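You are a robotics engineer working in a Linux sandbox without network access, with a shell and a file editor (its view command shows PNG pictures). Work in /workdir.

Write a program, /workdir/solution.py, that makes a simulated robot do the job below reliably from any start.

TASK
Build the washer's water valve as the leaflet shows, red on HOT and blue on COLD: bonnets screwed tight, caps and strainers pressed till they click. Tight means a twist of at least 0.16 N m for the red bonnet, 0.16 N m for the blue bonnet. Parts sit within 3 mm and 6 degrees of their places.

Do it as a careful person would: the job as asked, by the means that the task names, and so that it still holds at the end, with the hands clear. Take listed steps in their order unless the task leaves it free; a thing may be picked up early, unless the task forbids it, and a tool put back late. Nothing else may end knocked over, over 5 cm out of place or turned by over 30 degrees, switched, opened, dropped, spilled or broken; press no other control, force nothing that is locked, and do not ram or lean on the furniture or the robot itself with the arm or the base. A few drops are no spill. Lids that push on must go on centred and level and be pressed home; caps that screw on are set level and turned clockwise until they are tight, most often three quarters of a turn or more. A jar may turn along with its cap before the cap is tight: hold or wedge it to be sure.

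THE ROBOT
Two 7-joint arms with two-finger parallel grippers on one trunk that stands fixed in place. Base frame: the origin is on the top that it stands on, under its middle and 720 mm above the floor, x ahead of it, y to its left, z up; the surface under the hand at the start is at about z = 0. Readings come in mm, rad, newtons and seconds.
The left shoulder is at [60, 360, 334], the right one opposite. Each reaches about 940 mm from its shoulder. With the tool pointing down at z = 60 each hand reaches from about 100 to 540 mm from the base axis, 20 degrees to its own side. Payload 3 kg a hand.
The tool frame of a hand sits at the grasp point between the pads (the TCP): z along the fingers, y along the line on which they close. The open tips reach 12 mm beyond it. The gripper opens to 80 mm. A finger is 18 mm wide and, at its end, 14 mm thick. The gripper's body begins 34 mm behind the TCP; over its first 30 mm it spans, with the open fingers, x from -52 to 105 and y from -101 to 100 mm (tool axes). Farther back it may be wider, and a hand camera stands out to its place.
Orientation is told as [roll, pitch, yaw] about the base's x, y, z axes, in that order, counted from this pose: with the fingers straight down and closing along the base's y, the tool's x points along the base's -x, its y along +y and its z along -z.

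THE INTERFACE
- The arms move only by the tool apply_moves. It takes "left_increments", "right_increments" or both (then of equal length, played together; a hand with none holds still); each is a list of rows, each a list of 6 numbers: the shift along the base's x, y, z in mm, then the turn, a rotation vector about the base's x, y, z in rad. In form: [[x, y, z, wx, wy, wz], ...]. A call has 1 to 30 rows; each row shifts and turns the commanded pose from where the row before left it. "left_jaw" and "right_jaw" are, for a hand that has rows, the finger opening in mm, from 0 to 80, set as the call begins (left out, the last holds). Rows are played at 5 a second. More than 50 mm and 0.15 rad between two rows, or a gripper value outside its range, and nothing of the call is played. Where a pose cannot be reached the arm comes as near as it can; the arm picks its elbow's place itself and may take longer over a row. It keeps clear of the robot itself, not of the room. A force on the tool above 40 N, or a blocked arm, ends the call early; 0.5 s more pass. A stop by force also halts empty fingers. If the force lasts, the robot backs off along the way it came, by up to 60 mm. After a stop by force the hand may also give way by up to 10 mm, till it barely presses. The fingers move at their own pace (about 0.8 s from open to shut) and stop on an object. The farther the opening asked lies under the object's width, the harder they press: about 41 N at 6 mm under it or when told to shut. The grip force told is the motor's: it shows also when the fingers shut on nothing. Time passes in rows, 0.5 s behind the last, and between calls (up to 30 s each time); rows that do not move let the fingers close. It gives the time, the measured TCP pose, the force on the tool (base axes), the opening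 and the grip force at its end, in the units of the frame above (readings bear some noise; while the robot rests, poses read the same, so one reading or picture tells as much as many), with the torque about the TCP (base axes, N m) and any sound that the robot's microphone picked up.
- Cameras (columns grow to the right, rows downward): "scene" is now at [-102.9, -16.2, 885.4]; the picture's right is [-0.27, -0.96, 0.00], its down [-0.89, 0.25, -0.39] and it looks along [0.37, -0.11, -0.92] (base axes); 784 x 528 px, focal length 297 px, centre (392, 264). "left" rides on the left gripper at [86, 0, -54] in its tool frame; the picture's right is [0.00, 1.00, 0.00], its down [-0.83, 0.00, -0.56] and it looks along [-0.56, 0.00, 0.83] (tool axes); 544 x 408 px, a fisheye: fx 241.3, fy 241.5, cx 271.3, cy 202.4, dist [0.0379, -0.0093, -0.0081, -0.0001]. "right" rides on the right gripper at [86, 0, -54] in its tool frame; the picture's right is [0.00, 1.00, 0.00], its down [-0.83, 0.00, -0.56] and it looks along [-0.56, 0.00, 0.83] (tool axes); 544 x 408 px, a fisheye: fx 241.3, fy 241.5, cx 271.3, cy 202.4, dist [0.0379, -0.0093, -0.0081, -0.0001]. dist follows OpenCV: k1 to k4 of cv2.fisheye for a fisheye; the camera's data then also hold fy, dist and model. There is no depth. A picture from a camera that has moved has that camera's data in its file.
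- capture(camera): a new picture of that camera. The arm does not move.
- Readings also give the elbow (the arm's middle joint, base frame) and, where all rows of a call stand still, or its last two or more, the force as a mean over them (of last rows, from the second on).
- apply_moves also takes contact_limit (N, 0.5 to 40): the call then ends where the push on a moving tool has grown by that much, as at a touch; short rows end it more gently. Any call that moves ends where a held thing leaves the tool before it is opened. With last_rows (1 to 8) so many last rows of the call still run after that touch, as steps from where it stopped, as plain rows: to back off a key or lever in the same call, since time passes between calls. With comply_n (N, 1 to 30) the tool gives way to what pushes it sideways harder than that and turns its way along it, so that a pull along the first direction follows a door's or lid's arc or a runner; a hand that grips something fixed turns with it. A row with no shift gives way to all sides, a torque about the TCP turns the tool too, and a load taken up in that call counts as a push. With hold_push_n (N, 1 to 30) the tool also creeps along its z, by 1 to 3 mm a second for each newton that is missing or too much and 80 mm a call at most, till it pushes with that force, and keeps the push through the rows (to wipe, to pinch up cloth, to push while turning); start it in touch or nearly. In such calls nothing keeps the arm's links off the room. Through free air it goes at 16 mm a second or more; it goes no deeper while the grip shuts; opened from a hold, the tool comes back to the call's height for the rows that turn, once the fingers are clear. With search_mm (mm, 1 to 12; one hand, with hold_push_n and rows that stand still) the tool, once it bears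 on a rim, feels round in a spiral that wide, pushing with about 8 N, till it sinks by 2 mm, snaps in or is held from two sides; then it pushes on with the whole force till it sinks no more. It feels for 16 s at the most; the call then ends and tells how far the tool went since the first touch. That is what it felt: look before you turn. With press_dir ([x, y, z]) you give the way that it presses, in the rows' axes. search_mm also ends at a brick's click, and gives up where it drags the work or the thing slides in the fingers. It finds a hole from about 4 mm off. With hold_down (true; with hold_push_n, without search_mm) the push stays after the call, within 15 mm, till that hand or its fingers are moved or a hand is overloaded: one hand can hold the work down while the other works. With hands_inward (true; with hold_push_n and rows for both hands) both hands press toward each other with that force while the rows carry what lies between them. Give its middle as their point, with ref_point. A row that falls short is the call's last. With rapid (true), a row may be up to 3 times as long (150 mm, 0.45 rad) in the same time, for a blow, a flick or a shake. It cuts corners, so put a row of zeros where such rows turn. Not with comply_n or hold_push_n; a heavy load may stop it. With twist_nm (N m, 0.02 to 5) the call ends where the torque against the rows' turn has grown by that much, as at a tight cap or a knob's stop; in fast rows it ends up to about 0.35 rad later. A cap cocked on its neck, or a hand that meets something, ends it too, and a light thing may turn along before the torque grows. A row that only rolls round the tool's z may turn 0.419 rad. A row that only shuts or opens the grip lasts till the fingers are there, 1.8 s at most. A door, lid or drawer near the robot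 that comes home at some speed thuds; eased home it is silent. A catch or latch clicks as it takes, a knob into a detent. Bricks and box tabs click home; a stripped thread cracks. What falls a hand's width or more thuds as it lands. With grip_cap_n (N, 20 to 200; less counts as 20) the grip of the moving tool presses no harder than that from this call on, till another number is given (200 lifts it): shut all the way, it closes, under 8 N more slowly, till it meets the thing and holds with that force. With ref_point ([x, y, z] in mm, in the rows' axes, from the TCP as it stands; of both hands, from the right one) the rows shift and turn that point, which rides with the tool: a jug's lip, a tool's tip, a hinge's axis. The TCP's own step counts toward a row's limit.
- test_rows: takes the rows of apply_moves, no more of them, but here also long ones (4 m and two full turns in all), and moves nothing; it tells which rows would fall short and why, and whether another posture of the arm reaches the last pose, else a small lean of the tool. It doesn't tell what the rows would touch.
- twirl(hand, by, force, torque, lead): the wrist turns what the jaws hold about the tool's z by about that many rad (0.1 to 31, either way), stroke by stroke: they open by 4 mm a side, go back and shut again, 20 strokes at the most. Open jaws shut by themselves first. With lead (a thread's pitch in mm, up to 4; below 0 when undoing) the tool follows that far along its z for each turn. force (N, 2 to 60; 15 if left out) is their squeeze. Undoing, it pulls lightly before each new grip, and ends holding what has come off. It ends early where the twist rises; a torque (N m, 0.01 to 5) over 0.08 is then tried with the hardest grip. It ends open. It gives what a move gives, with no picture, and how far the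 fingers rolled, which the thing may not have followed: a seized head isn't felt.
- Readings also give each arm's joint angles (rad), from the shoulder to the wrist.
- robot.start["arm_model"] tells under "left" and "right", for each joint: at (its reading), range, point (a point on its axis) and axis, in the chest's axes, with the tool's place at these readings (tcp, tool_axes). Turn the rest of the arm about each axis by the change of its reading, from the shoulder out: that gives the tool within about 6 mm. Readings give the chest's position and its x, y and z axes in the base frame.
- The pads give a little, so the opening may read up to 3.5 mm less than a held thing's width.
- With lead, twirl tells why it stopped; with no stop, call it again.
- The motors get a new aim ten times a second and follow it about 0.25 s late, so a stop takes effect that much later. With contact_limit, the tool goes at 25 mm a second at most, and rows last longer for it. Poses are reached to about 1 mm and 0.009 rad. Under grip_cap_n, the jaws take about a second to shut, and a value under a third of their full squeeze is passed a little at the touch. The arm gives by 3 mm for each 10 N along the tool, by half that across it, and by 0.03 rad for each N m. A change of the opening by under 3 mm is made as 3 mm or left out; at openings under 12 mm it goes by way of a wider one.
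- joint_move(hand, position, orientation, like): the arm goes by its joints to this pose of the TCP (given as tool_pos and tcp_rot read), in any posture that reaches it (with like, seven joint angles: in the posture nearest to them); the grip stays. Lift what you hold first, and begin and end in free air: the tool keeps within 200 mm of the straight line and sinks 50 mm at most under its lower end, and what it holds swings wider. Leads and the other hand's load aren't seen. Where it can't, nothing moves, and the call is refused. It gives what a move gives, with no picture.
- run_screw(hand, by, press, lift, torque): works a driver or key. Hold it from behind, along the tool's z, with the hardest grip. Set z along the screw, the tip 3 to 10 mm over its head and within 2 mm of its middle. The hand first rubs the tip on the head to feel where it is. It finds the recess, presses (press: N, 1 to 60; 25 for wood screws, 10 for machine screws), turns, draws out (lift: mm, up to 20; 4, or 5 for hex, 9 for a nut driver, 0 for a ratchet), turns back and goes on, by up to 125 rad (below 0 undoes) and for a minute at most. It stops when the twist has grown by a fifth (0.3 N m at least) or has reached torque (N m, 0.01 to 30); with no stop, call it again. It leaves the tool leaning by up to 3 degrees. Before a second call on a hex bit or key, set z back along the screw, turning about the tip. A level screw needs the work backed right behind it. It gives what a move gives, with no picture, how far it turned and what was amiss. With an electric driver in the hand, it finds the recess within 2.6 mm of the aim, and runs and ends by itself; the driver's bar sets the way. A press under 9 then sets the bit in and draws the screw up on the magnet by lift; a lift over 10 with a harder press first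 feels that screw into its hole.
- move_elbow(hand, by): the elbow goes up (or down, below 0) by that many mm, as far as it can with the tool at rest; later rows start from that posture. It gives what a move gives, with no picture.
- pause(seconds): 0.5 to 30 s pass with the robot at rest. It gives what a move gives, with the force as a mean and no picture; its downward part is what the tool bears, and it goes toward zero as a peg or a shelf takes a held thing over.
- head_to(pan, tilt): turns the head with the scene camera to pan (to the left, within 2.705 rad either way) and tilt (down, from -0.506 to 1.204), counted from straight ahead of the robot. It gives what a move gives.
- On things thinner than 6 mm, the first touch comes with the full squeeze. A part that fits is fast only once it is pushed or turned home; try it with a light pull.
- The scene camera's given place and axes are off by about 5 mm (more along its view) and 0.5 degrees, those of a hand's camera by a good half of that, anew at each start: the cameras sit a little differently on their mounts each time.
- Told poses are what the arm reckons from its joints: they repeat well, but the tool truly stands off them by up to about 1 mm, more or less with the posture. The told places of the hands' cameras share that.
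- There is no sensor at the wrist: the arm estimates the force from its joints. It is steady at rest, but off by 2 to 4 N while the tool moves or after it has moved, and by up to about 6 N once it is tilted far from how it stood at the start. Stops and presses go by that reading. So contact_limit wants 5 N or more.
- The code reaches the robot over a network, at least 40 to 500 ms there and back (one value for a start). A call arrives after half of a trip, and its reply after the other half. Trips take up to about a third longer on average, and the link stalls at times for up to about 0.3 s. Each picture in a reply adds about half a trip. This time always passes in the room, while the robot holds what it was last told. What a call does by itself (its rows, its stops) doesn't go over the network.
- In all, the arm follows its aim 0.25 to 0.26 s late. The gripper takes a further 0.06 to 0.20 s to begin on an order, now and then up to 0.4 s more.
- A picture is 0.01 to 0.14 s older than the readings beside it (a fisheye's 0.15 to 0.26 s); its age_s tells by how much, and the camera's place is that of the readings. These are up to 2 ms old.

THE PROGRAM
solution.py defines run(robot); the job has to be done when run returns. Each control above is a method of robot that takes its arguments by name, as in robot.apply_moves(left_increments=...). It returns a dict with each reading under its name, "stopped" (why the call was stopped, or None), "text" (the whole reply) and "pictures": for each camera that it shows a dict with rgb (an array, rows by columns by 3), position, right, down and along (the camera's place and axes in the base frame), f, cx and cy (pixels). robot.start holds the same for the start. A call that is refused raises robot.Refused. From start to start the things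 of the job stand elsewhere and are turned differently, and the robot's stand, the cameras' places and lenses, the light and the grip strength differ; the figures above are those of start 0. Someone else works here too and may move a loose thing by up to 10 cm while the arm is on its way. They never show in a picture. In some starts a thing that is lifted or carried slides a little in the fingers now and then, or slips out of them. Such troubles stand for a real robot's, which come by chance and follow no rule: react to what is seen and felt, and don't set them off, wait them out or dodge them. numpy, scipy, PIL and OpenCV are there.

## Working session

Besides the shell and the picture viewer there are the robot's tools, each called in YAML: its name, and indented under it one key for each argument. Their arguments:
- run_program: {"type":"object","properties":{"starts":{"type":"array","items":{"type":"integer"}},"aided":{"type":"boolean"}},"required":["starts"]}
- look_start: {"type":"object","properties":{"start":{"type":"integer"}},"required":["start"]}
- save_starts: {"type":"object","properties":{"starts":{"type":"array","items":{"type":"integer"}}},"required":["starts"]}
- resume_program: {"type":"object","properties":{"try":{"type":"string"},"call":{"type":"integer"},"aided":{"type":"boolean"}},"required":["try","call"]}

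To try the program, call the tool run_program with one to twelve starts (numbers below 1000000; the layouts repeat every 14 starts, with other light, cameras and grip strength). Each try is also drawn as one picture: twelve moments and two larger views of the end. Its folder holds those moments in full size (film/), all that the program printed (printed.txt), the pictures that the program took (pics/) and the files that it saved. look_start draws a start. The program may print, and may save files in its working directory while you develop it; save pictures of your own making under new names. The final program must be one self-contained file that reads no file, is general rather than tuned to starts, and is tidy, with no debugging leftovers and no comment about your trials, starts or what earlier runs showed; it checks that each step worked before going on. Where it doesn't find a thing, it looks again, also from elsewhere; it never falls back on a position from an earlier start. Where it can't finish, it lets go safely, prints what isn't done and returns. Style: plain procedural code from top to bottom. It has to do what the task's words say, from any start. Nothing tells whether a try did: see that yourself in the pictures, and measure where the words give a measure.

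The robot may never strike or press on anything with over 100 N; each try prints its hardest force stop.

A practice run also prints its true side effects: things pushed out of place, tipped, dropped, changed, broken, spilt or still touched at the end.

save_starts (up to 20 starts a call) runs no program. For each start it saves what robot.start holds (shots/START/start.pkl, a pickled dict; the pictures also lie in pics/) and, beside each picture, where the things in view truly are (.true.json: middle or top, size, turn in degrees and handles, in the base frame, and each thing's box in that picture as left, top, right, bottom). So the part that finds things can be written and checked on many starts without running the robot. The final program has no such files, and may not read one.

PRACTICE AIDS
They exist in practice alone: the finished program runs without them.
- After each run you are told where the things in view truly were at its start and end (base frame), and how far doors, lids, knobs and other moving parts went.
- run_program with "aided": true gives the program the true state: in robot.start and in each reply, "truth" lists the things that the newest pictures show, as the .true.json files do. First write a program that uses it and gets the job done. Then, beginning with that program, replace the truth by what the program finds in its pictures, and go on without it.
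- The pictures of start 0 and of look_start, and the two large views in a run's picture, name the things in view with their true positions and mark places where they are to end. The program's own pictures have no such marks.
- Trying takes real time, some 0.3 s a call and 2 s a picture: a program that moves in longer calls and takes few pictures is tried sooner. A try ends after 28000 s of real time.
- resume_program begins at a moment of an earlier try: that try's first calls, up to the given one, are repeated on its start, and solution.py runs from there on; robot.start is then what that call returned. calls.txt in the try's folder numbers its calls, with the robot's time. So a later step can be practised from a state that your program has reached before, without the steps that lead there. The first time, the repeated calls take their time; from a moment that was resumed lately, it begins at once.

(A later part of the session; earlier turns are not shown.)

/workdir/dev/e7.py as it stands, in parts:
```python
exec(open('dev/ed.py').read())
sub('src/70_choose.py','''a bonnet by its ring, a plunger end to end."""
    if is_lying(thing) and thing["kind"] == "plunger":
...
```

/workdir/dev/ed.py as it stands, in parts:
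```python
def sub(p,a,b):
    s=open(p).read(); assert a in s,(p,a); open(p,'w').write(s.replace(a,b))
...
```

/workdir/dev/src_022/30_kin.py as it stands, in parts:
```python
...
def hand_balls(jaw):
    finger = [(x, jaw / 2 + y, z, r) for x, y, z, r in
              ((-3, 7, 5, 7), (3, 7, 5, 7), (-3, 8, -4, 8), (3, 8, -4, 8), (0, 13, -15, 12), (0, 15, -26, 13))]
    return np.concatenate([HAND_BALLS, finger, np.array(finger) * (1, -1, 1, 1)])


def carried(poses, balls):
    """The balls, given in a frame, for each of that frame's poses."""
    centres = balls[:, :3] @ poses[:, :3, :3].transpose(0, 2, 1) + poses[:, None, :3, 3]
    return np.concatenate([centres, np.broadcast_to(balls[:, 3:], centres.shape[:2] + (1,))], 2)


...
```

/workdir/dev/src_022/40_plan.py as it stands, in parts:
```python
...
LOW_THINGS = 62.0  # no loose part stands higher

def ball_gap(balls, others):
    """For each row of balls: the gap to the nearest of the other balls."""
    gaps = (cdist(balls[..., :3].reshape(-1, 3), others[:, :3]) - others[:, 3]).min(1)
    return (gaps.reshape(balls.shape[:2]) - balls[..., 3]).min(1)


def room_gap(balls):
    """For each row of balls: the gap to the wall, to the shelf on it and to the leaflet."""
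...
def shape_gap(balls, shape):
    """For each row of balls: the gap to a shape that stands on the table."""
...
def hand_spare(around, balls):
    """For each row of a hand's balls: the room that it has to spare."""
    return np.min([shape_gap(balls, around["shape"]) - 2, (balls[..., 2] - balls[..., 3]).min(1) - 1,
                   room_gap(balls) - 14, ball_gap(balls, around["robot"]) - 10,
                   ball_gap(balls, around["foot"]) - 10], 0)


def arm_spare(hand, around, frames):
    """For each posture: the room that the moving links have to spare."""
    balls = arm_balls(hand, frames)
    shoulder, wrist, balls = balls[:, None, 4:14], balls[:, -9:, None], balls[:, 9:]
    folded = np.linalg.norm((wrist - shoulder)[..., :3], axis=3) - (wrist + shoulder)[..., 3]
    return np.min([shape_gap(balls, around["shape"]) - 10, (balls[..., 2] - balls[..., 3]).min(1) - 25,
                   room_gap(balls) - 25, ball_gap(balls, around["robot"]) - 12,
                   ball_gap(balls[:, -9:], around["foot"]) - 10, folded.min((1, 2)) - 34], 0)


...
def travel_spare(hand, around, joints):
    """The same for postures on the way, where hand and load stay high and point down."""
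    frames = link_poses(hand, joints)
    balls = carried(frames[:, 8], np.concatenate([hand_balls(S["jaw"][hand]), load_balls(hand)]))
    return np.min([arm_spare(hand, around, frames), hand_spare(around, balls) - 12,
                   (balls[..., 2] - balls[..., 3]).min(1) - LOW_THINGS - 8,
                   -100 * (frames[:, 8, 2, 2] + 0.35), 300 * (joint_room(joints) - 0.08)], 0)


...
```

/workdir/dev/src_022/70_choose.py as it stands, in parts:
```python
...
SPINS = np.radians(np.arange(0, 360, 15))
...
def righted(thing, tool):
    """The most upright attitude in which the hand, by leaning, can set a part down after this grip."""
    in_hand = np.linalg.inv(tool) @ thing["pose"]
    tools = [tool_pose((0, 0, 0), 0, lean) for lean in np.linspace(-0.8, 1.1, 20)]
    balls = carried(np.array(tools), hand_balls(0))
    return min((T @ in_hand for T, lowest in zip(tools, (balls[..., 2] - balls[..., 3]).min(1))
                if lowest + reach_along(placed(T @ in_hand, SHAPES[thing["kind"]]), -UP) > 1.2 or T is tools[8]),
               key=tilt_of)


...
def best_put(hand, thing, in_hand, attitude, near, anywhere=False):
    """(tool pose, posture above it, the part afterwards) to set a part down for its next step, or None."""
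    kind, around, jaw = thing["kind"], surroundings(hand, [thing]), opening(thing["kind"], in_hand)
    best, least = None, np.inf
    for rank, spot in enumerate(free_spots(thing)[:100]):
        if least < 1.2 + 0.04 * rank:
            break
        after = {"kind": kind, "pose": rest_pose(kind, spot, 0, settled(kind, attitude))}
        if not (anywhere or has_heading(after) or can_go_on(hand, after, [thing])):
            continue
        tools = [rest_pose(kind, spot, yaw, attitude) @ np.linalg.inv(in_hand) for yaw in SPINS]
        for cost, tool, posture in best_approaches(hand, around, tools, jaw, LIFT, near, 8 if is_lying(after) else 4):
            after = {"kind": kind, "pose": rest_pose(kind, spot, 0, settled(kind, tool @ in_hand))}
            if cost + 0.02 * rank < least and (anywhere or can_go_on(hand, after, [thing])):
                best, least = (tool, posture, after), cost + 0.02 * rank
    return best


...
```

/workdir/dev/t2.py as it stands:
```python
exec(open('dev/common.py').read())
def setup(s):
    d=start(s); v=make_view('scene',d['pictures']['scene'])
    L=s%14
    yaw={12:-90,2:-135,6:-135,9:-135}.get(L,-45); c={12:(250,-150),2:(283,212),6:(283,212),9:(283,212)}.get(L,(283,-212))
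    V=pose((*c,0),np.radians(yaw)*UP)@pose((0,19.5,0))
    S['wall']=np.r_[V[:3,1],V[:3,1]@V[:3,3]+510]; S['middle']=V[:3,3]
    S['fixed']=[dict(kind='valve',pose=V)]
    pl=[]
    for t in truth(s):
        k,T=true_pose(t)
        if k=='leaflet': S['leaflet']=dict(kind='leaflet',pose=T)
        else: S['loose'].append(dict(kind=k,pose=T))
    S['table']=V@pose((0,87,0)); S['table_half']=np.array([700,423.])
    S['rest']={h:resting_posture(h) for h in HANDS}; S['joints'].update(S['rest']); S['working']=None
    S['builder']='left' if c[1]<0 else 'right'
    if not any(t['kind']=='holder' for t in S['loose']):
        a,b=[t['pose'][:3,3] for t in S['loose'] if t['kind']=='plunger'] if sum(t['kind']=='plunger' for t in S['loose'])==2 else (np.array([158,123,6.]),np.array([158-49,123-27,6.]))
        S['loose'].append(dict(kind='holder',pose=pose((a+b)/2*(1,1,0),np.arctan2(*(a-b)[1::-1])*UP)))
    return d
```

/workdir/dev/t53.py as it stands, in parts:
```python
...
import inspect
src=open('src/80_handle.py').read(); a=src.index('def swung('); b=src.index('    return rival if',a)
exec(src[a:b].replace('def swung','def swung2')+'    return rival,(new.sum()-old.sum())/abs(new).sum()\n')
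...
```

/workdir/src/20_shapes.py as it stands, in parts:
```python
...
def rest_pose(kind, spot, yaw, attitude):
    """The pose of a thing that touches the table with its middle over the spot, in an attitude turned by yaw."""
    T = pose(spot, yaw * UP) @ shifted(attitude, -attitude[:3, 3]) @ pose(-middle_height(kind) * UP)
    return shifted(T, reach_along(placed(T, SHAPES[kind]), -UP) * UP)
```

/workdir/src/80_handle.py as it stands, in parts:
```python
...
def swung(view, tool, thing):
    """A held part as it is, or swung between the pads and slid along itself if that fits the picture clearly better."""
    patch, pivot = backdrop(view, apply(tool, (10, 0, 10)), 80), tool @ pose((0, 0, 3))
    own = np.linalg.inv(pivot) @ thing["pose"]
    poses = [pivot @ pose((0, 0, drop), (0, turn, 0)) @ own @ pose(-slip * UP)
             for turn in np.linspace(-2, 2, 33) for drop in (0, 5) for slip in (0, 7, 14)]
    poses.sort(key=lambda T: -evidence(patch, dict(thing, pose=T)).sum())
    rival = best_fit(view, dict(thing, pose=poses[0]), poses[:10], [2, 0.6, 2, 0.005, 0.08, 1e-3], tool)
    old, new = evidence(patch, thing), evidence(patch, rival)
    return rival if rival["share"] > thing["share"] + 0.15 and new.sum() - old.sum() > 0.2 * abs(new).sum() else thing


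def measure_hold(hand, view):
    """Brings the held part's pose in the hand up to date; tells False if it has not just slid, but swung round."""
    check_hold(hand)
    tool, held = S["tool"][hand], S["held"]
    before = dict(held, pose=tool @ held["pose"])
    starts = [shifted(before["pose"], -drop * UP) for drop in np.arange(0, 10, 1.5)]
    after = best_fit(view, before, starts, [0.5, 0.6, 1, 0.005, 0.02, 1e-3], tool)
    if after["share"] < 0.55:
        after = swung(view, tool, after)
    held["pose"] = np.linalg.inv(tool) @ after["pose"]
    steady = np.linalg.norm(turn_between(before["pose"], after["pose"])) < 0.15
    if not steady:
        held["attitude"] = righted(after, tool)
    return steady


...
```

```bash
cd /workdir && python - <<'E'
exec(open('dev/ed.py').read())
sub('src/80_handle.py','''    return rival if rival["share"] > thing["share"] + 0.15 and new.sum() - old.sum() > 0.2 * abs(new).sum() else thing
''','''    lead = rival["share"] - thing["share"] + (new.sum() - old.sum()) / (np.abs(new).sum() + 1)
    return rival if lead > 0.35 else thing
''')
sub('src/80_handle.py','if after["share"] < 0.55:','if after["share"] < 0.5:')
sub('src/40_plan.py','''def ball_gap(balls, others):''','''def table_gap(balls):
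    """For each row of balls: the gap to the table."""
    return (balls[..., 2] - balls[..., 3]).min(1)


def ball_gap(balls, others):''')
s=open('src/40_plan.py').read()
s=s.replace('''    return np.min([shape_gap(balls, around["shape"]) - 2, (balls[..., 2] - balls[..., 3]).min(1) - 1,
                   room_gap(balls) - 14, ball_gap(balls, around["robot"]) - 10,
                   ball_gap(balls, around["foot"]) - 10], 0)''','''    return np.min([shape_gap(balls, around["shape"]) - 2, table_gap(balls) - 1, room_gap(balls) - 14,
                   ball_gap(balls, around["robot"]) - 10, ball_gap(balls, around["foot"]) - 10], 0)''')
s=s.replace('''- 10, (balls[..., 2] - balls[..., 3]).min(1) - 25,''','''- 10, table_gap(balls) - 25,''')
s=s.replace('''    return np.min([arm_spare(hand, around, frames), hand_spare(around, balls) - 12,
                   (balls[..., 2] - balls[..., 3]).min(1) - LOW_THINGS - 8,
''','''    return np.min([arm_spare(hand, around, frames), hand_spare(around, balls) - 12, table_gap(balls) - LOW_THINGS - 8,
''')
open('src/40_plan.py','w').write(s)
sub('src/70_choose.py','''    balls = carried(np.array(tools), hand_balls(0))
    return min((T @ in_hand for T, lowest in zip(tools, (balls[..., 2] - balls[..., 3]).min(1))
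''','''    return min((T @ in_hand for T, lowest in zip(tools, table_gap(carried(np.array(tools), hand_balls(0))))
''')
sub('src/70_choose.py','''        tools = [rest_pose(kind, spot, yaw, attitude) @ np.linalg.inv(in_hand) for yaw in SPINS]
''','''        tools = np.array([rest_pose(kind, spot, yaw, attitude) @ np.linalg.inv(in_hand) for yaw in SPINS])
        tools[:, 2, 3] += np.clip(2 - table_gap(carried(tools, hand_balls(jaw))), 0, 5)  # the fingers may end lower
''')
E
grep -n 'balls\[..., 2\] - balls' src/*.py; awk 'length>120' src/*.py; cut -c1-175 runs/025_start847/log.txt | grep -v '    valve\|REFUSED' | grep -B9 -A16 'do not feel'
```

```text
src/40_plan.py:10:    return (balls[..., 2] - balls[..., 3]).min(1)
src/40_plan.py:32:    low = balls[..., 2] - balls[..., 3] < 160
[199  498s]   put left 1.87
[202  502s]     fit blue bonnet moved [-0.4 -0.  -1.3] [-0.   0.6  0. ] share 0.38 true-est [ 0.2 -3.3 -7.5] tilt 84 yaw 79.0 est yaw -90 tilt 107
[202  502s]     fit blue bonnet moved [5.7 0.9 1. ] [-0.  7. -0.] share 0.81 true-est [ 1.1  0.4 -0.1] tilt 84 yaw 79.0 est yaw -90 tilt 78
[207  522s]     fit blue bonnet moved [ 0.4 -0.5 -0.2] [ 0.  -1.2 -0. ] share 0.70 true-est [-0.2 -0.9 -0.5] tilt 21 yaw -46.0 est yaw 135 tilt 16
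[209  528s]     lower [0.2 0.5 2.2]
[214  535s]   was put [198.8  19.4 120. ] cpu 16s
[214  535s]   pick blue bonnet left [205.3  12.3  42. ] lean -0.00 tilt 0.00
[218  542s]     fit blue bonnet moved [-0.9 -0.3  0.1] [ 0.  0. -0.] share 0.78 true-est [ 1.  -0.3 -0.1] tilt 0 yaw -41.0 est yaw -0 tilt 0
[218  542s]     fit blue bonnet moved [-0.3 -0.   0.1] [ 0.  0. -0.] share 0.76 true-est [ 1.  -0.3 -0.1] tilt 0 yaw -41.0 est yaw -0 tilt 0
[223  554s] PRINT the fingers do not feel the blue bonnet where it was seen; trying again
[223  554s] RECOVER
[231  568s]     on site None true-est [-54.1 244.2 -42. ] tilt 0 yaw -41.0
[231  568s]   pick blue bonnet left [268.6  17.9  42. ] lean -0.00 tilt 0.00
[236  574s]     fit blue bonnet moved [ 1.2 -0.5  0.1] [-0. -0.  0.] share 0.79 true-est [ 0.7 -0.4 -0.1] tilt 0 yaw -41.0 est yaw 0 tilt 0
[236  574s]     fit blue bonnet moved [-0.3 -0.5  0.1] [-0. -0.  0.] share 0.82 true-est [ 0.7 -0.4 -0.1] tilt 0 yaw -41.0 est yaw 0 tilt 0
[241  586s]   picked w 15.6
[241  586s] INJECT full swing
[241  586s]   put left 1.87
[244  588s]     fit blue bonnet moved [0.1 0.4 5.3] [-0.   0.2  0. ] share 0.33 true-est [-9.8 -6.9 -7.9] tilt 0 yaw -26.0 est yaw -150 tilt 107
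[244  588s]     fit blue bonnet moved [-2.3  0.3 -3. ] [-0.1 -6.2  0. ] share 0.47 true-est [4.2 0.9 1.1] tilt 0 yaw -26.0 est yaw -150 tilt 13
[247  597s]     fit blue bonnet moved [0.  0.  0.4] [ 0.  -0.6 -0. ] share 0.30 true-est [-6.1  9.8 -7.3] tilt 0 yaw -116.0 est yaw 120 tilt 108
[247  597s]     fit blue bonnet moved [-1.3 -0.6 -3. ] [ 0.2 -1.6  0. ] share 0.46 true-est [ 1.9 -3.3  0.6] tilt 0 yaw -116.0 est yaw 120 tilt 9
[250  604s]     fit blue bonnet moved [ 0.  -0.1  0. ] [ 0.1 -0.4  0. ] share 0.59 true-est [ 0.9 -3.  -0.3] tilt 11 yaw -132.0 est yaw 105 tilt 2
[252  612s]     lower [-0.2 -0.2  3.2]
[257  618s]   was put [223.   -8.2 117.8] cpu 15s
[257  618s]   pick blue bonnet left [222.2  -6.   42. ] lean -0.00 tilt 0.00
```

```bash
cd /workdir && python dev/lint.py | grep -v "^unused [a-zA-Z_]* \['" ; cat src/*.py dev/trace.py > solution.py; python -c "import solution"; python dev/t39.py - 0 2>&1 | tail -3 | cut -c1-300; rm -rf dev/src_026; cp -r src dev/src_026
```

```text
unused y0 ['robot_mask']
unused y1 ['robot_mask']
unused z0 ['robot_mask']
unused z1 ['robot_mask']
unused globals set()
1925 lines
0 diaphr:B-0; diaphr:h-0; red bo:h-23>63/t21[8s] B0; blue b:B14>14/t107 B-23>63/t21 B0; plunge:B-0; plunge:B-0; coil:B-0; coil:B-0; red ca:B-0; blue c:B-14>-14/t0 B-0; strain:B-0; strain:h-0 21s
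```

run_program:
  starts: [990,991,992,993,980,981,982,983,984,985,986,987]

```text
start 990: the program ran to its end; ended at 1033 s after 422 calls; force stops 0; side effects: none; picture: runs/026_start990/film.png
truly, at the start (base frame, mm): black diaphragm middle [127.0, -36.0, 9.0], turned 54.0 degrees; steel plunger middle [428.0, -343.0, 32.0], turned -54.0 degrees; solenoid coil middle [456.0, -206.0, 17.0], turned -88.0 degrees; black diaphragm middle [293.0, -398.0, 9.0], turned 152.0 degrees; steel plunger middle [461.0, -388.0, 32.0], turned -54.0 degrees; solenoid coil middle [565.0, -424.0, 17.0], turned 19.0 degrees; red bonnet middle [375.0, -122.0, 16.0], turned 84.0 degrees; red coil cap middle [189.0, -327.0, 13.0], turned 61.0 degrees; inlet strainer middle [13.0, -172.0, 14.0], turned -34.0 degrees; blue bonnet middle [307.0, -9.0, 16.0], turned 35.0 degrees; blue coil cap middle [346.0, -374.0, 13.0], turned -70.0 degrees; inlet strainer middle [161.0, -222.0, 14.0], turned 42.0 degrees; leaflet middle [517.0, 39.0, 133.0], turned -53.0 degrees; plunger holder middle [444.0, -365.0, 11.0], turned -54.0 degrees
truly, at the end (base frame, mm): solenoid coil middle [272.0, -167.0, 75.0], turned -46.0 degrees; solenoid coil middle [329.0, -223.0, 75.0], turned -45.0 degrees; red bonnet middle [267.0, -171.0, 72.0], turned 6.0 degrees; red coil cap middle [267.0, -171.0, 106.0], turned 47.0 degrees; inlet strainer middle [284.0, -267.0, 42.0], turned -36.0 degrees; blue bonnet middle [324.0, -228.0, 72.0], turned -60.0 degrees; blue coil cap middle [324.0, -228.0, 106.0], turned -69.0 degrees; inlet strainer middle [228.0, -211.0, 42.0], turned 15.0 degrees; leaflet middle [517.0, 39.0, 133.0], turned -53.0 degrees
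the fingers do not feel the coil where it was seen; trying again
The valve is built.

start 991: the program ran to its end; ended at 1013 s after 443 calls; force stops 0; side effects: none; picture: runs/026_start991/film.png
truly, at the start (base frame, mm): black diaphragm middle [258.0, 45.0, 9.0], turned -151.0 degrees; steel plunger middle [420.0, -151.0, 32.0], turned -67.0 degrees; solenoid coil middle [348.0, -353.0, 17.0], turned 20.0 degrees; black diaphragm middle [560.0, -262.0, 9.0], turned 152.0 degrees; steel plunger middle [443.0, -202.0, 32.0], turned -67.0 degrees; solenoid coil middle [88.0, -234.0, 17.0], turned 11.0 degrees; red bonnet middle [442.0, -508.0, 16.0], turned -100.0 degrees; red coil cap middle [363.0, -99.0, 13.0], turned 20.0 degrees; inlet strainer middle [106.0, 0.0, 14.0], turned -130.0 degrees; blue bonnet middle [27.0, 153.0, 16.0], turned -44.0 degrees; inlet strainer middle [440.0, -357.0, 14.0], turned -111.0 degrees; leaflet middle [553.0, 9.0, 133.0], turned -51.0 degrees; plunger holder middle [431.0, -177.0, 11.0], turned -67.0 degrees
truly, at the end (base frame, mm): solenoid coil middle [273.0, -167.0, 75.0], turned -46.0 degrees; solenoid coil middle [329.0, -223.0, 75.0], turned -46.0 degrees; red bonnet middle [267.0, -171.0, 72.0], turned -29.0 degrees; red coil cap middle [267.0, -171.0, 106.0], turned 19.0 degrees; inlet strainer middle [284.0, -267.0, 42.0], turned 170.0 degrees; blue bonnet middle [324.0, -228.0, 72.0], turned -28.0 degrees; blue coil cap middle [324.0, -228.0, 106.0], turned 136.0 degrees; inlet strainer middle [228.0, -211.0, 42.0], turned 145.0 degrees; leaflet middle [553.0, 9.0, 133.0], turned -51.0 degrees
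The valve is built.

start 992: the program ran to its end; ended at 967 s after 382 calls; force stops 0; side effects: none; picture: runs/026_start992/film.png
truly, at the start (base frame, mm): black diaphragm middle [395.0, 37.0, 9.0], turned -114.0 degrees; steel plunger middle [233.0, -312.0, 32.0], turned -77.0 degrees; solenoid coil middle [157.0, -9.0, 17.0], turned -21.0 degrees; black diaphragm middle [452.0, -470.0, 9.0], turned 64.0 degrees; steel plunger middle [246.0, -366.0, 32.0], turned -77.0 degrees; solenoid coil middle [405.0, -397.0, 17.0], turned 3.0 degrees; red bonnet middle [247.0, -512.0, 16.0], turned -123.0 degrees; red coil cap middle [351.0, -199.0, 13.0], turned 110.0 degrees; inlet strainer middle [367.0, 198.0, 14.0], turned -136.0 degrees; blue bonnet middle [177.0, 145.0, 16.0], turned -66.0 degrees; blue coil cap middle [129.0, -226.0, 13.0], turned 161.0 degrees; inlet strainer middle [99.0, -157.0, 14.0], turned -60.0 degrees; leaflet middle [561.0, -112.0, 133.0], turned -96.0 degrees; plunger holder middle [240.0, -339.0, 11.0], turned -77.0 degrees
truly, at the end (base frame, mm): solenoid coil middle [275.0, -110.0, 75.0], turned -91.0 degrees; solenoid coil middle [274.0, -190.0, 75.0], turned -91.0 degrees; red bonnet middle [268.0, -110.0, 72.0], turned 34.0 degrees; red coil cap middle [268.0, -110.0, 106.0], turned 125.0 degrees; inlet strainer middle [212.0, -190.0, 42.0], turned -107.0 degrees; blue bonnet middle [268.0, -190.0, 72.0], turned 53.0 degrees; blue coil cap middle [268.0, -190.0, 106.0], turned 147.0 degrees; inlet strainer middle [212.0, -110.0, 42.0], turned -120.0 degrees
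The valve is built.

start 993: the program ran to its end; ended at 989 s after 415 calls; force stops 0; side effects: none; picture: runs/026_start993/film.png
truly, at the start (base frame, mm): black diaphragm middle [192.0, -110.0, 9.0], turned -18.0 degrees; steel plunger middle [314.0, -373.0, 32.0], turned -29.0 degrees; solenoid coil middle [199.0, -328.0, 17.0], turned -125.0 degrees; black diaphragm middle [425.0, -129.0, 9.0], turned 147.0 degrees; steel plunger middle [363.0, -401.0, 32.0], turned -29.0 degrees; solenoid coil middle [292.0, -28.0, 17.0], turned -113.0 degrees; red bonnet middle [425.0, -278.0, 16.0], turned -156.0 degrees; red coil cap middle [381.0, -81.0, 13.0], turned 85.0 degrees; inlet strainer middle [97.0, 22.0, 14.0], turned 160.0 degrees; blue bonnet middle [196.0, 60.0, 16.0], turned 62.0 degrees; blue coil cap middle [400.0, -183.0, 13.0], turned -129.0 degrees; inlet strainer middle [493.0, -418.0, 14.0], turned 140.0 degrees; leaflet middle [558.0, -43.0, 133.0], turned -39.0 degrees; plunger holder middle [339.0, -387.0, 11.0], turned -29.0 degrees
truly, at the end (base frame, mm): solenoid coil middle [272.0, -166.0, 75.0], turned -45.0 degrees; solenoid coil middle [329.0, -223.0, 75.0], turned -45.0 degrees; red bonnet middle [267.0, -171.0, 72.0], turned 35.0 degrees; red coil cap middle [267.0, -171.0, 106.0], turned 71.0 degrees; inlet strainer middle [284.0, -267.0, 42.0], turned 71.0 degrees; blue bonnet middle [324.0, -228.0, 72.0], turned 52.0 degrees; blue coil cap middle [324.0, -228.0, 106.0], turned -129.0 degrees; inlet strainer middle [228.0, -211.0, 42.0], turned 37.0 degrees
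the fingers do not feel the coil where it was seen; trying again
The valve is built.

start 980: the program ran to its end; ended at 1123 s after 459 calls; force stops 0; side effects: none; picture: runs/026_start980/film.png
truly, at the start (base frame, mm): black diaphragm middle [291.0, 64.0, 9.0], turned 116.0 degrees; steel plunger middle [439.0, -285.0, 32.0], turned -71.0 degrees; solenoid coil middle [64.0, 111.0, 17.0], turned 143.0 degrees; black diaphragm middle [557.0, -402.0, 9.0], turned 101.0 degrees; steel plunger middle [457.0, -338.0, 32.0], turned -71.0 degrees; solenoid coil middle [500.0, -190.0, 17.0], turned 43.0 degrees; red bonnet middle [433.0, -474.0, 16.0], turned 176.0 degrees; red coil cap middle [-51.0, -156.0, 13.0], turned -168.0 degrees; inlet strainer middle [409.0, -188.0, 14.0], turned 11.0 degrees; blue bonnet middle [404.0, -53.0, 16.0], turned 71.0 degrees; blue coil cap middle [282.0, -372.0, 13.0], turned -149.0 degrees; inlet strainer middle [542.0, -455.0, 14.0], turned -135.0 degrees; leaflet middle [568.0, 10.0, 133.0], turned -49.0 degrees; plunger holder middle [448.0, -312.0, 11.0], turned -71.0 degrees
truly, at the end (base frame, mm): solenoid coil middle [328.0, -224.0, 75.0], turned -45.0 degrees; solenoid coil middle [272.0, -167.0, 75.0], turned -46.0 degrees; red bonnet middle [267.0, -171.0, 72.0], turned -76.0 degrees; red coil cap middle [267.0, -171.0, 106.0], turned 115.0 degrees; inlet strainer middle [228.0, -211.0, 42.0], turned 68.0 degrees; blue bonnet middle [324.0, -228.0, 72.0], turned -26.0 degrees; blue coil cap middle [324.0, -228.0, 106.0], turned -133.0 degrees; inlet strainer middle [284.0, -267.0, 42.0], turned 150.0 degrees; leaflet middle [568.0, 10.0, 133.0], turned -49.0 degrees
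there is no place to set the red cap down; trying again
the hand has no room to fit the red cap as it holds it; trying again
The valve is built.

start 981: the program ran to its end; ended at 949 s after 425 calls; force stops 0; side effects: none; picture: runs/026_start981/film.png
truly, at the start (base frame, mm): black diaphragm middle [400.0, -85.0, 9.0], turned -67.0 degrees; steel plunger middle [368.0, -361.0, 32.0], turned -43.0 degrees; solenoid coil middle [251.0, -370.0, 17.0], turned -74.0 degrees; black diaphragm middle [565.0, -236.0, 9.0], turned -162.0 degrees; steel plunger middle [409.0, -399.0, 32.0], turned -43.0 degrees; solenoid coil middle [529.0, -351.0, 17.0], turned 140.0 degrees; red bonnet middle [342.0, -487.0, 16.0], turned 177.0 degrees; red coil cap middle [114.0, -128.0, 13.0], turned -97.0 degrees; inlet strainer middle [145.0, 0.0, 14.0], turned 170.0 degrees; blue bonnet middle [124.0, -231.0, 16.0], turned 153.0 degrees; blue coil cap middle [625.0, -398.0, 13.0], turned -140.0 degrees; inlet strainer middle [602.0, -468.0, 14.0], turned 118.0 degrees; leaflet middle [543.0, 15.0, 133.0], turned -49.0 degrees; plunger holder middle [389.0, -380.0, 11.0], turned -43.0 degrees
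truly, at the end (base frame, mm): solenoid coil middle [272.0, -166.0, 75.0], turned -45.0 degrees; solenoid coil middle [329.0, -224.0, 75.0], turned -45.0 degrees; red bonnet middle [267.0, -171.0, 72.0], turned -72.0 degrees; red coil cap middle [267.0, -171.0, 106.0], turned -98.0 degrees; inlet strainer middle [228.0, -211.0, 42.0], turned -134.0 degrees; blue bonnet middle [324.0, -228.0, 72.0], turned -25.0 degrees; blue coil cap middle [324.0, -228.0, 106.0], turned -111.0 degrees; inlet strainer middle [284.0, -267.0, 42.0], turned 44.0 degrees; leaflet middle [543.0, 15.0, 133.0], turned -49.0 degrees
The valve is built.

start 982: the program ran to its end; ended at 992 s after 458 calls; force stops 0; side effects: none; picture: runs/026_start982/film.png
truly, at the start (base frame, mm): black diaphragm middle [334.0, 119.0, 9.0], turned -174.0 degrees; steel plunger middle [158.0, 123.0, 32.0], turned -151.0 degrees; solenoid coil middle [543.0, 276.0, 17.0], turned -162.0 degrees; black diaphragm middle [58.0, -131.0, 9.0], turned -154.0 degrees; solenoid coil middle [205.0, 384.0, 17.0], turned -105.0 degrees; red bonnet middle [260.0, -11.0, 16.0], turned 98.0 degrees; red coil cap middle [623.0, 438.0, 13.0], turned -123.0 degrees; inlet strainer middle [485.0, 402.0, 14.0], turned -129.0 degrees; blue bonnet middle [373.0, 351.0, 16.0], turned 176.0 degrees; blue coil cap middle [155.0, -58.0, 13.0], turned 15.0 degrees; inlet strainer middle [328.0, 18.0, 14.0], turned -25.0 degrees; leaflet middle [600.0, 59.0, 133.0], turned -140.0 degrees
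truly, at the end (base frame, mm): solenoid coil middle [272.0, 166.0, 75.0], turned -136.0 degrees; solenoid coil middle [329.0, 223.0, 75.0], turned -136.0 degrees; red bonnet middle [324.0, 228.0, 72.0], turned 29.0 degrees; red coil cap middle [324.0, 228.0, 106.0], turned -124.0 degrees; inlet strainer middle [228.0, 211.0, 42.0], turned -24.0 degrees; blue bonnet middle [267.0, 171.0, 72.0], turned -44.0 degrees; blue coil cap middle [267.0, 171.0, 106.0], turned -30.0 degrees; inlet strainer middle [284.0, 267.0, 42.0], turned 82.0 degrees
the fingers do not feel the coil where it was seen; trying again
The valve is built.

start 983: the program ran to its end; ended at 1298 s after 504 calls; force stops 0; side effects: none; picture: runs/026_start983/film.png
truly, at the start (base frame, mm): black diaphragm middle [295.0, 10.0, 9.0], turned 167.0 degrees; steel plunger middle [462.0, -249.0, 32.0], turned -12.0 degrees; solenoid coil middle [183.0, 0.0, 17.0], turned 175.0 degrees; black diaphragm middle [350.0, -365.0, 9.0], turned -18.0 degrees; steel plunger middle [517.0, -260.0, 32.0], turned -12.0 degrees; solenoid coil middle [635.0, -428.0, 17.0], turned 180.0 degrees; red bonnet middle [531.0, -519.0, 16.0], turned -38.0 degrees; red coil cap middle [155.0, -138.0, 13.0], turned -91.0 degrees; inlet strainer middle [141.0, -265.0, 14.0], turned 69.0 degrees; blue bonnet middle [45.0, -162.0, 16.0], turned -149.0 degrees; blue coil cap middle [269.0, -552.0, 13.0], turned 74.0 degrees; inlet strainer middle [422.0, -311.0, 14.0], turned -113.0 degrees; leaflet middle [603.0, -57.0, 133.0], turned -32.0 degrees; plunger holder middle [490.0, -254.0, 11.0], turned -12.0 degrees
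truly, at the end (base frame, mm): solenoid coil middle [273.0, -166.0, 75.0], turned -46.0 degrees; solenoid coil middle [328.0, -223.0, 75.0], turned -45.0 degrees; red bonnet middle [267.0, -171.0, 72.0], turned 47.0 degrees; red coil cap middle [267.0, -171.0, 106.0], turned -106.0 degrees; inlet strainer middle [228.0, -211.0, 42.0], turned 23.0 degrees; blue bonnet middle [324.0, -228.0, 72.0], turned -129.0 degrees; blue coil cap middle [324.0, -228.0, 106.0], turned -47.0 degrees; inlet strainer middle [284.0, -267.0, 42.0], turned -83.0 degrees
the hand is stopped on its way down to the blue bonnet; trying again
The valve is built.

start 984: the program ran to its end; ended at 1087 s after 460 calls; force stops 0; side effects: none; picture: runs/026_start984/film.png
truly, at the start (base frame, mm): black diaphragm middle [100.0, -44.0, 9.0], turned -173.0 degrees; steel plunger middle [450.0, -331.0, 32.0], turned -9.0 degrees; solenoid coil middle [253.0, 52.0, 17.0], turned 0.0 degrees; black diaphragm middle [603.0, -425.0, 9.0], turned 23.0 degrees; steel plunger middle [505.0, -339.0, 32.0], turned -9.0 degrees; solenoid coil middle [430.0, -103.0, 17.0], turned -144.0 degrees; red bonnet middle [261.0, -521.0, 16.0], turned -90.0 degrees; red coil cap middle [302.0, -98.0, 13.0], turned 52.0 degrees; inlet strainer middle [179.0, -316.0, 14.0], turned 141.0 degrees; blue bonnet middle [141.0, 112.0, 16.0], turned 38.0 degrees; blue coil cap middle [442.0, -496.0, 13.0], turned -151.0 degrees; inlet strainer middle [230.0, -369.0, 14.0], turned 85.0 degrees; leaflet middle [552.0, 8.0, 133.0], turned -40.0 degrees; plunger holder middle [478.0, -335.0, 11.0], turned -9.0 degrees
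truly, at the end (base frame, mm): solenoid coil middle [272.0, -166.0, 75.0], turned -44.0 degrees; solenoid coil middle [329.0, -224.0, 75.0], turned -46.0 degrees; red bonnet middle [267.0, -171.0, 72.0], turned -23.0 degrees; red coil cap middle [267.0, -171.0, 106.0], turned 53.0 degrees; inlet strainer middle [284.0, -267.0, 42.0], turned -158.0 degrees; blue bonnet middle [324.0, -228.0, 72.0], turned 22.0 degrees; blue coil cap middle [324.0, -228.0, 106.0], turned -135.0 degrees; inlet strainer middle [228.0, -211.0, 42.0], turned 86.0 degrees; leaflet middle [552.0, 8.0, 133.0], turned -40.0 degrees
The valve is built.

start 985: the program ran to its end; ended at 1012 s after 461 calls; force stops 0; side effects: none; picture: runs/026_start985/film.png
truly, at the start (base frame, mm): black diaphragm middle [169.0, 48.0, 9.0], turned -45.0 degrees; steel plunger middle [409.0, -302.0, 32.0], turned -39.0 degrees; solenoid coil middle [247.0, -38.0, 17.0], turned 111.0 degrees; black diaphragm middle [665.0, -274.0, 9.0], turned 87.0 degrees; steel plunger middle [452.0, -338.0, 32.0], turned -39.0 degrees; solenoid coil middle [421.0, -178.0, 17.0], turned 107.0 degrees; red bonnet middle [432.0, -497.0, 16.0], turned -67.0 degrees; red coil cap middle [333.0, -114.0, 13.0], turned -164.0 degrees; inlet strainer middle [95.0, -45.0, 14.0], turned 121.0 degrees; blue bonnet middle [238.0, 100.0, 16.0], turned 33.0 degrees; blue coil cap middle [373.0, -363.0, 13.0], turned -84.0 degrees; inlet strainer middle [514.0, -326.0, 14.0], turned 44.0 degrees; leaflet middle [558.0, 2.0, 133.0], turned -29.0 degrees; plunger holder middle [430.0, -320.0, 11.0], turned -39.0 degrees
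truly, at the end (base frame, mm): solenoid coil middle [273.0, -167.0, 75.0], turned -46.0 degrees; solenoid coil middle [329.0, -223.0, 75.0], turned -45.0 degrees; red bonnet middle [267.0, -171.0, 72.0], turned -16.0 degrees; red coil cap middle [267.0, -171.0, 106.0], turned -164.0 degrees; inlet strainer middle [284.0, -267.0, 42.0], turned 92.0 degrees; blue bonnet middle [324.0, -228.0, 72.0], turned -107.0 degrees; blue coil cap middle [324.0, -228.0, 106.0], turned -83.0 degrees; inlet strainer middle [228.0, -211.0, 42.0], turned -91.0 degrees
The valve is built.

start 986: the program ran to its end; ended at 1408 s after 594 calls; force stops 0; side effects: none; picture: runs/026_start986/film.png
truly, at the start (base frame, mm): black diaphragm middle [451.0, 266.0, 9.0], turned -8.0 degrees; solenoid coil middle [516.0, 402.0, 17.0], turned -87.0 degrees; black diaphragm middle [395.0, 98.0, 9.0], turned 113.0 degrees; solenoid coil middle [374.0, 340.0, 17.0], turned 98.0 degrees; red bonnet middle [73.0, 218.0, 16.0], turned 76.0 degrees; red coil cap middle [390.0, 418.0, 13.0], turned 3.0 degrees; inlet strainer middle [218.0, 262.0, 14.0], turned 173.0 degrees; blue bonnet middle [634.0, 345.0, 16.0], turned -19.0 degrees; blue coil cap middle [-93.0, 175.0, 13.0], turned 71.0 degrees; inlet strainer middle [50.0, -75.0, 14.0], turned -106.0 degrees; leaflet middle [568.0, -8.0, 133.0], turned -144.0 degrees
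truly, at the end (base frame, mm): steel plunger middle [324.0, 228.0, 87.0], turned -169.0 degrees; solenoid coil middle [273.0, 167.0, 75.0], turned -135.0 degrees; solenoid coil middle [328.0, 223.0, 75.0], turned -135.0 degrees; red bonnet middle [324.0, 228.0, 72.0], turned 63.0 degrees; red coil cap middle [324.0, 228.0, 106.0], turned 18.0 degrees; inlet strainer middle [215.0, 279.0, 12.0], turned -172.0 degrees; blue bonnet middle [267.0, 171.0, 72.0], turned 56.0 degrees; blue coil cap middle [267.0, 171.0, 106.0], turned 74.0 degrees; inlet strainer middle [284.0, 267.0, 42.0], turned 119.0 degrees; leaflet middle [568.0, -8.0, 133.0], turned -144.0 degrees
the plunger slipped out of the fingers; trying again
the coil slipped out of the fingers; trying again
the strainer slipped out of the fingers; trying again
no hand can get at the strainer; trying again
no hand can get at the strainer; trying again
no hand can get at the strainer; trying again
no hand can get at the strainer; trying again
no hand can get at the strainer; trying again
no hand can get at the strainer; trying again
no hand can get at the strainer; trying again
no hand can get at the strainer; trying again
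no hand can get at the strainer; trying again
no hand can get at the strainer; trying again
Stopped: the strainer could not be fitted.
Not done: strainer on the blue side

start 987: the program ran to its end; ended at 820 s after 348 calls; force stops 0; side effects: none; picture: runs/026_start987/film.png
truly, at the start (base frame, mm): black diaphragm middle [96.0, -107.0, 9.0], turned 16.0 degrees; steel plunger middle [395.0, -381.0, 32.0], turned -63.0 degrees; solenoid coil middle [140.0, 137.0, 17.0], turned 110.0 degrees; black diaphragm middle [478.0, -342.0, 9.0], turned 119.0 degrees; steel plunger middle [420.0, -431.0, 32.0], turned -63.0 degrees; solenoid coil middle [353.0, -97.0, 17.0], turned 162.0 degrees; red bonnet middle [653.0, -357.0, 16.0], turned -75.0 degrees; red coil cap middle [176.0, -264.0, 13.0], turned 41.0 degrees; inlet strainer middle [274.0, -87.0, 14.0], turned -132.0 degrees; blue bonnet middle [244.0, -29.0, 16.0], turned -103.0 degrees; blue coil cap middle [120.0, -191.0, 13.0], turned 29.0 degrees; inlet strainer middle [308.0, -323.0, 14.0], turned 55.0 degrees; leaflet middle [499.0, 28.0, 133.0], turned -43.0 degrees; plunger holder middle [407.0, -406.0, 11.0], turned -63.0 degrees
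truly, at the end (base frame, mm): solenoid coil middle [329.0, -223.0, 75.0], turned -46.0 degrees; solenoid coil middle [272.0, -167.0, 75.0], turned -44.0 degrees; red bonnet middle [267.0, -171.0, 72.0], turned 10.0 degrees; red coil cap middle [267.0, -171.0, 106.0], turned 71.0 degrees; inlet strainer middle [228.0, -211.0, 42.0], turned 126.0 degrees; blue bonnet middle [324.0, -228.0, 72.0], turned -48.0 degrees; blue coil cap middle [324.0, -228.0, 106.0], turned 43.0 degrees; inlet strainer middle [284.0, -267.0, 42.0], turned 69.0 degrees; leaflet middle [499.0, 28.0, 133.0], turned -43.0 degrees
The valve is built.
```

```bash
cd /workdir; ls; wc -l src/*.py; ls runs | tail -20
```

```text
a.png
b.png
c.png
dev
log.txt
m0.png
m1.png
pics
runs
shots
solution.py
src
start0
   57 src/10_head.py
  130 src/20_shapes.py
  148 src/30_kin.py
  169 src/40_plan.py
  124 src/45_move.py
  137 src/50_camera.py
  144 src/55_edges.py
  248 src/60_find.py
  193 src/65_world.py
  218 src/70_choose.py
  186 src/80_handle.py
  137 src/85_fit.py
   33 src/90_run.py
 1924 total
023_start849
023_start852
023_start853
024_start844
025_start842
025_start845
025_start847
025_start849
026_start980
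026_start981
026_start982
026_start983
026_start984
026_start985
026_start986
026_start987
026_start990
026_start991
026_start992
026_start993
```

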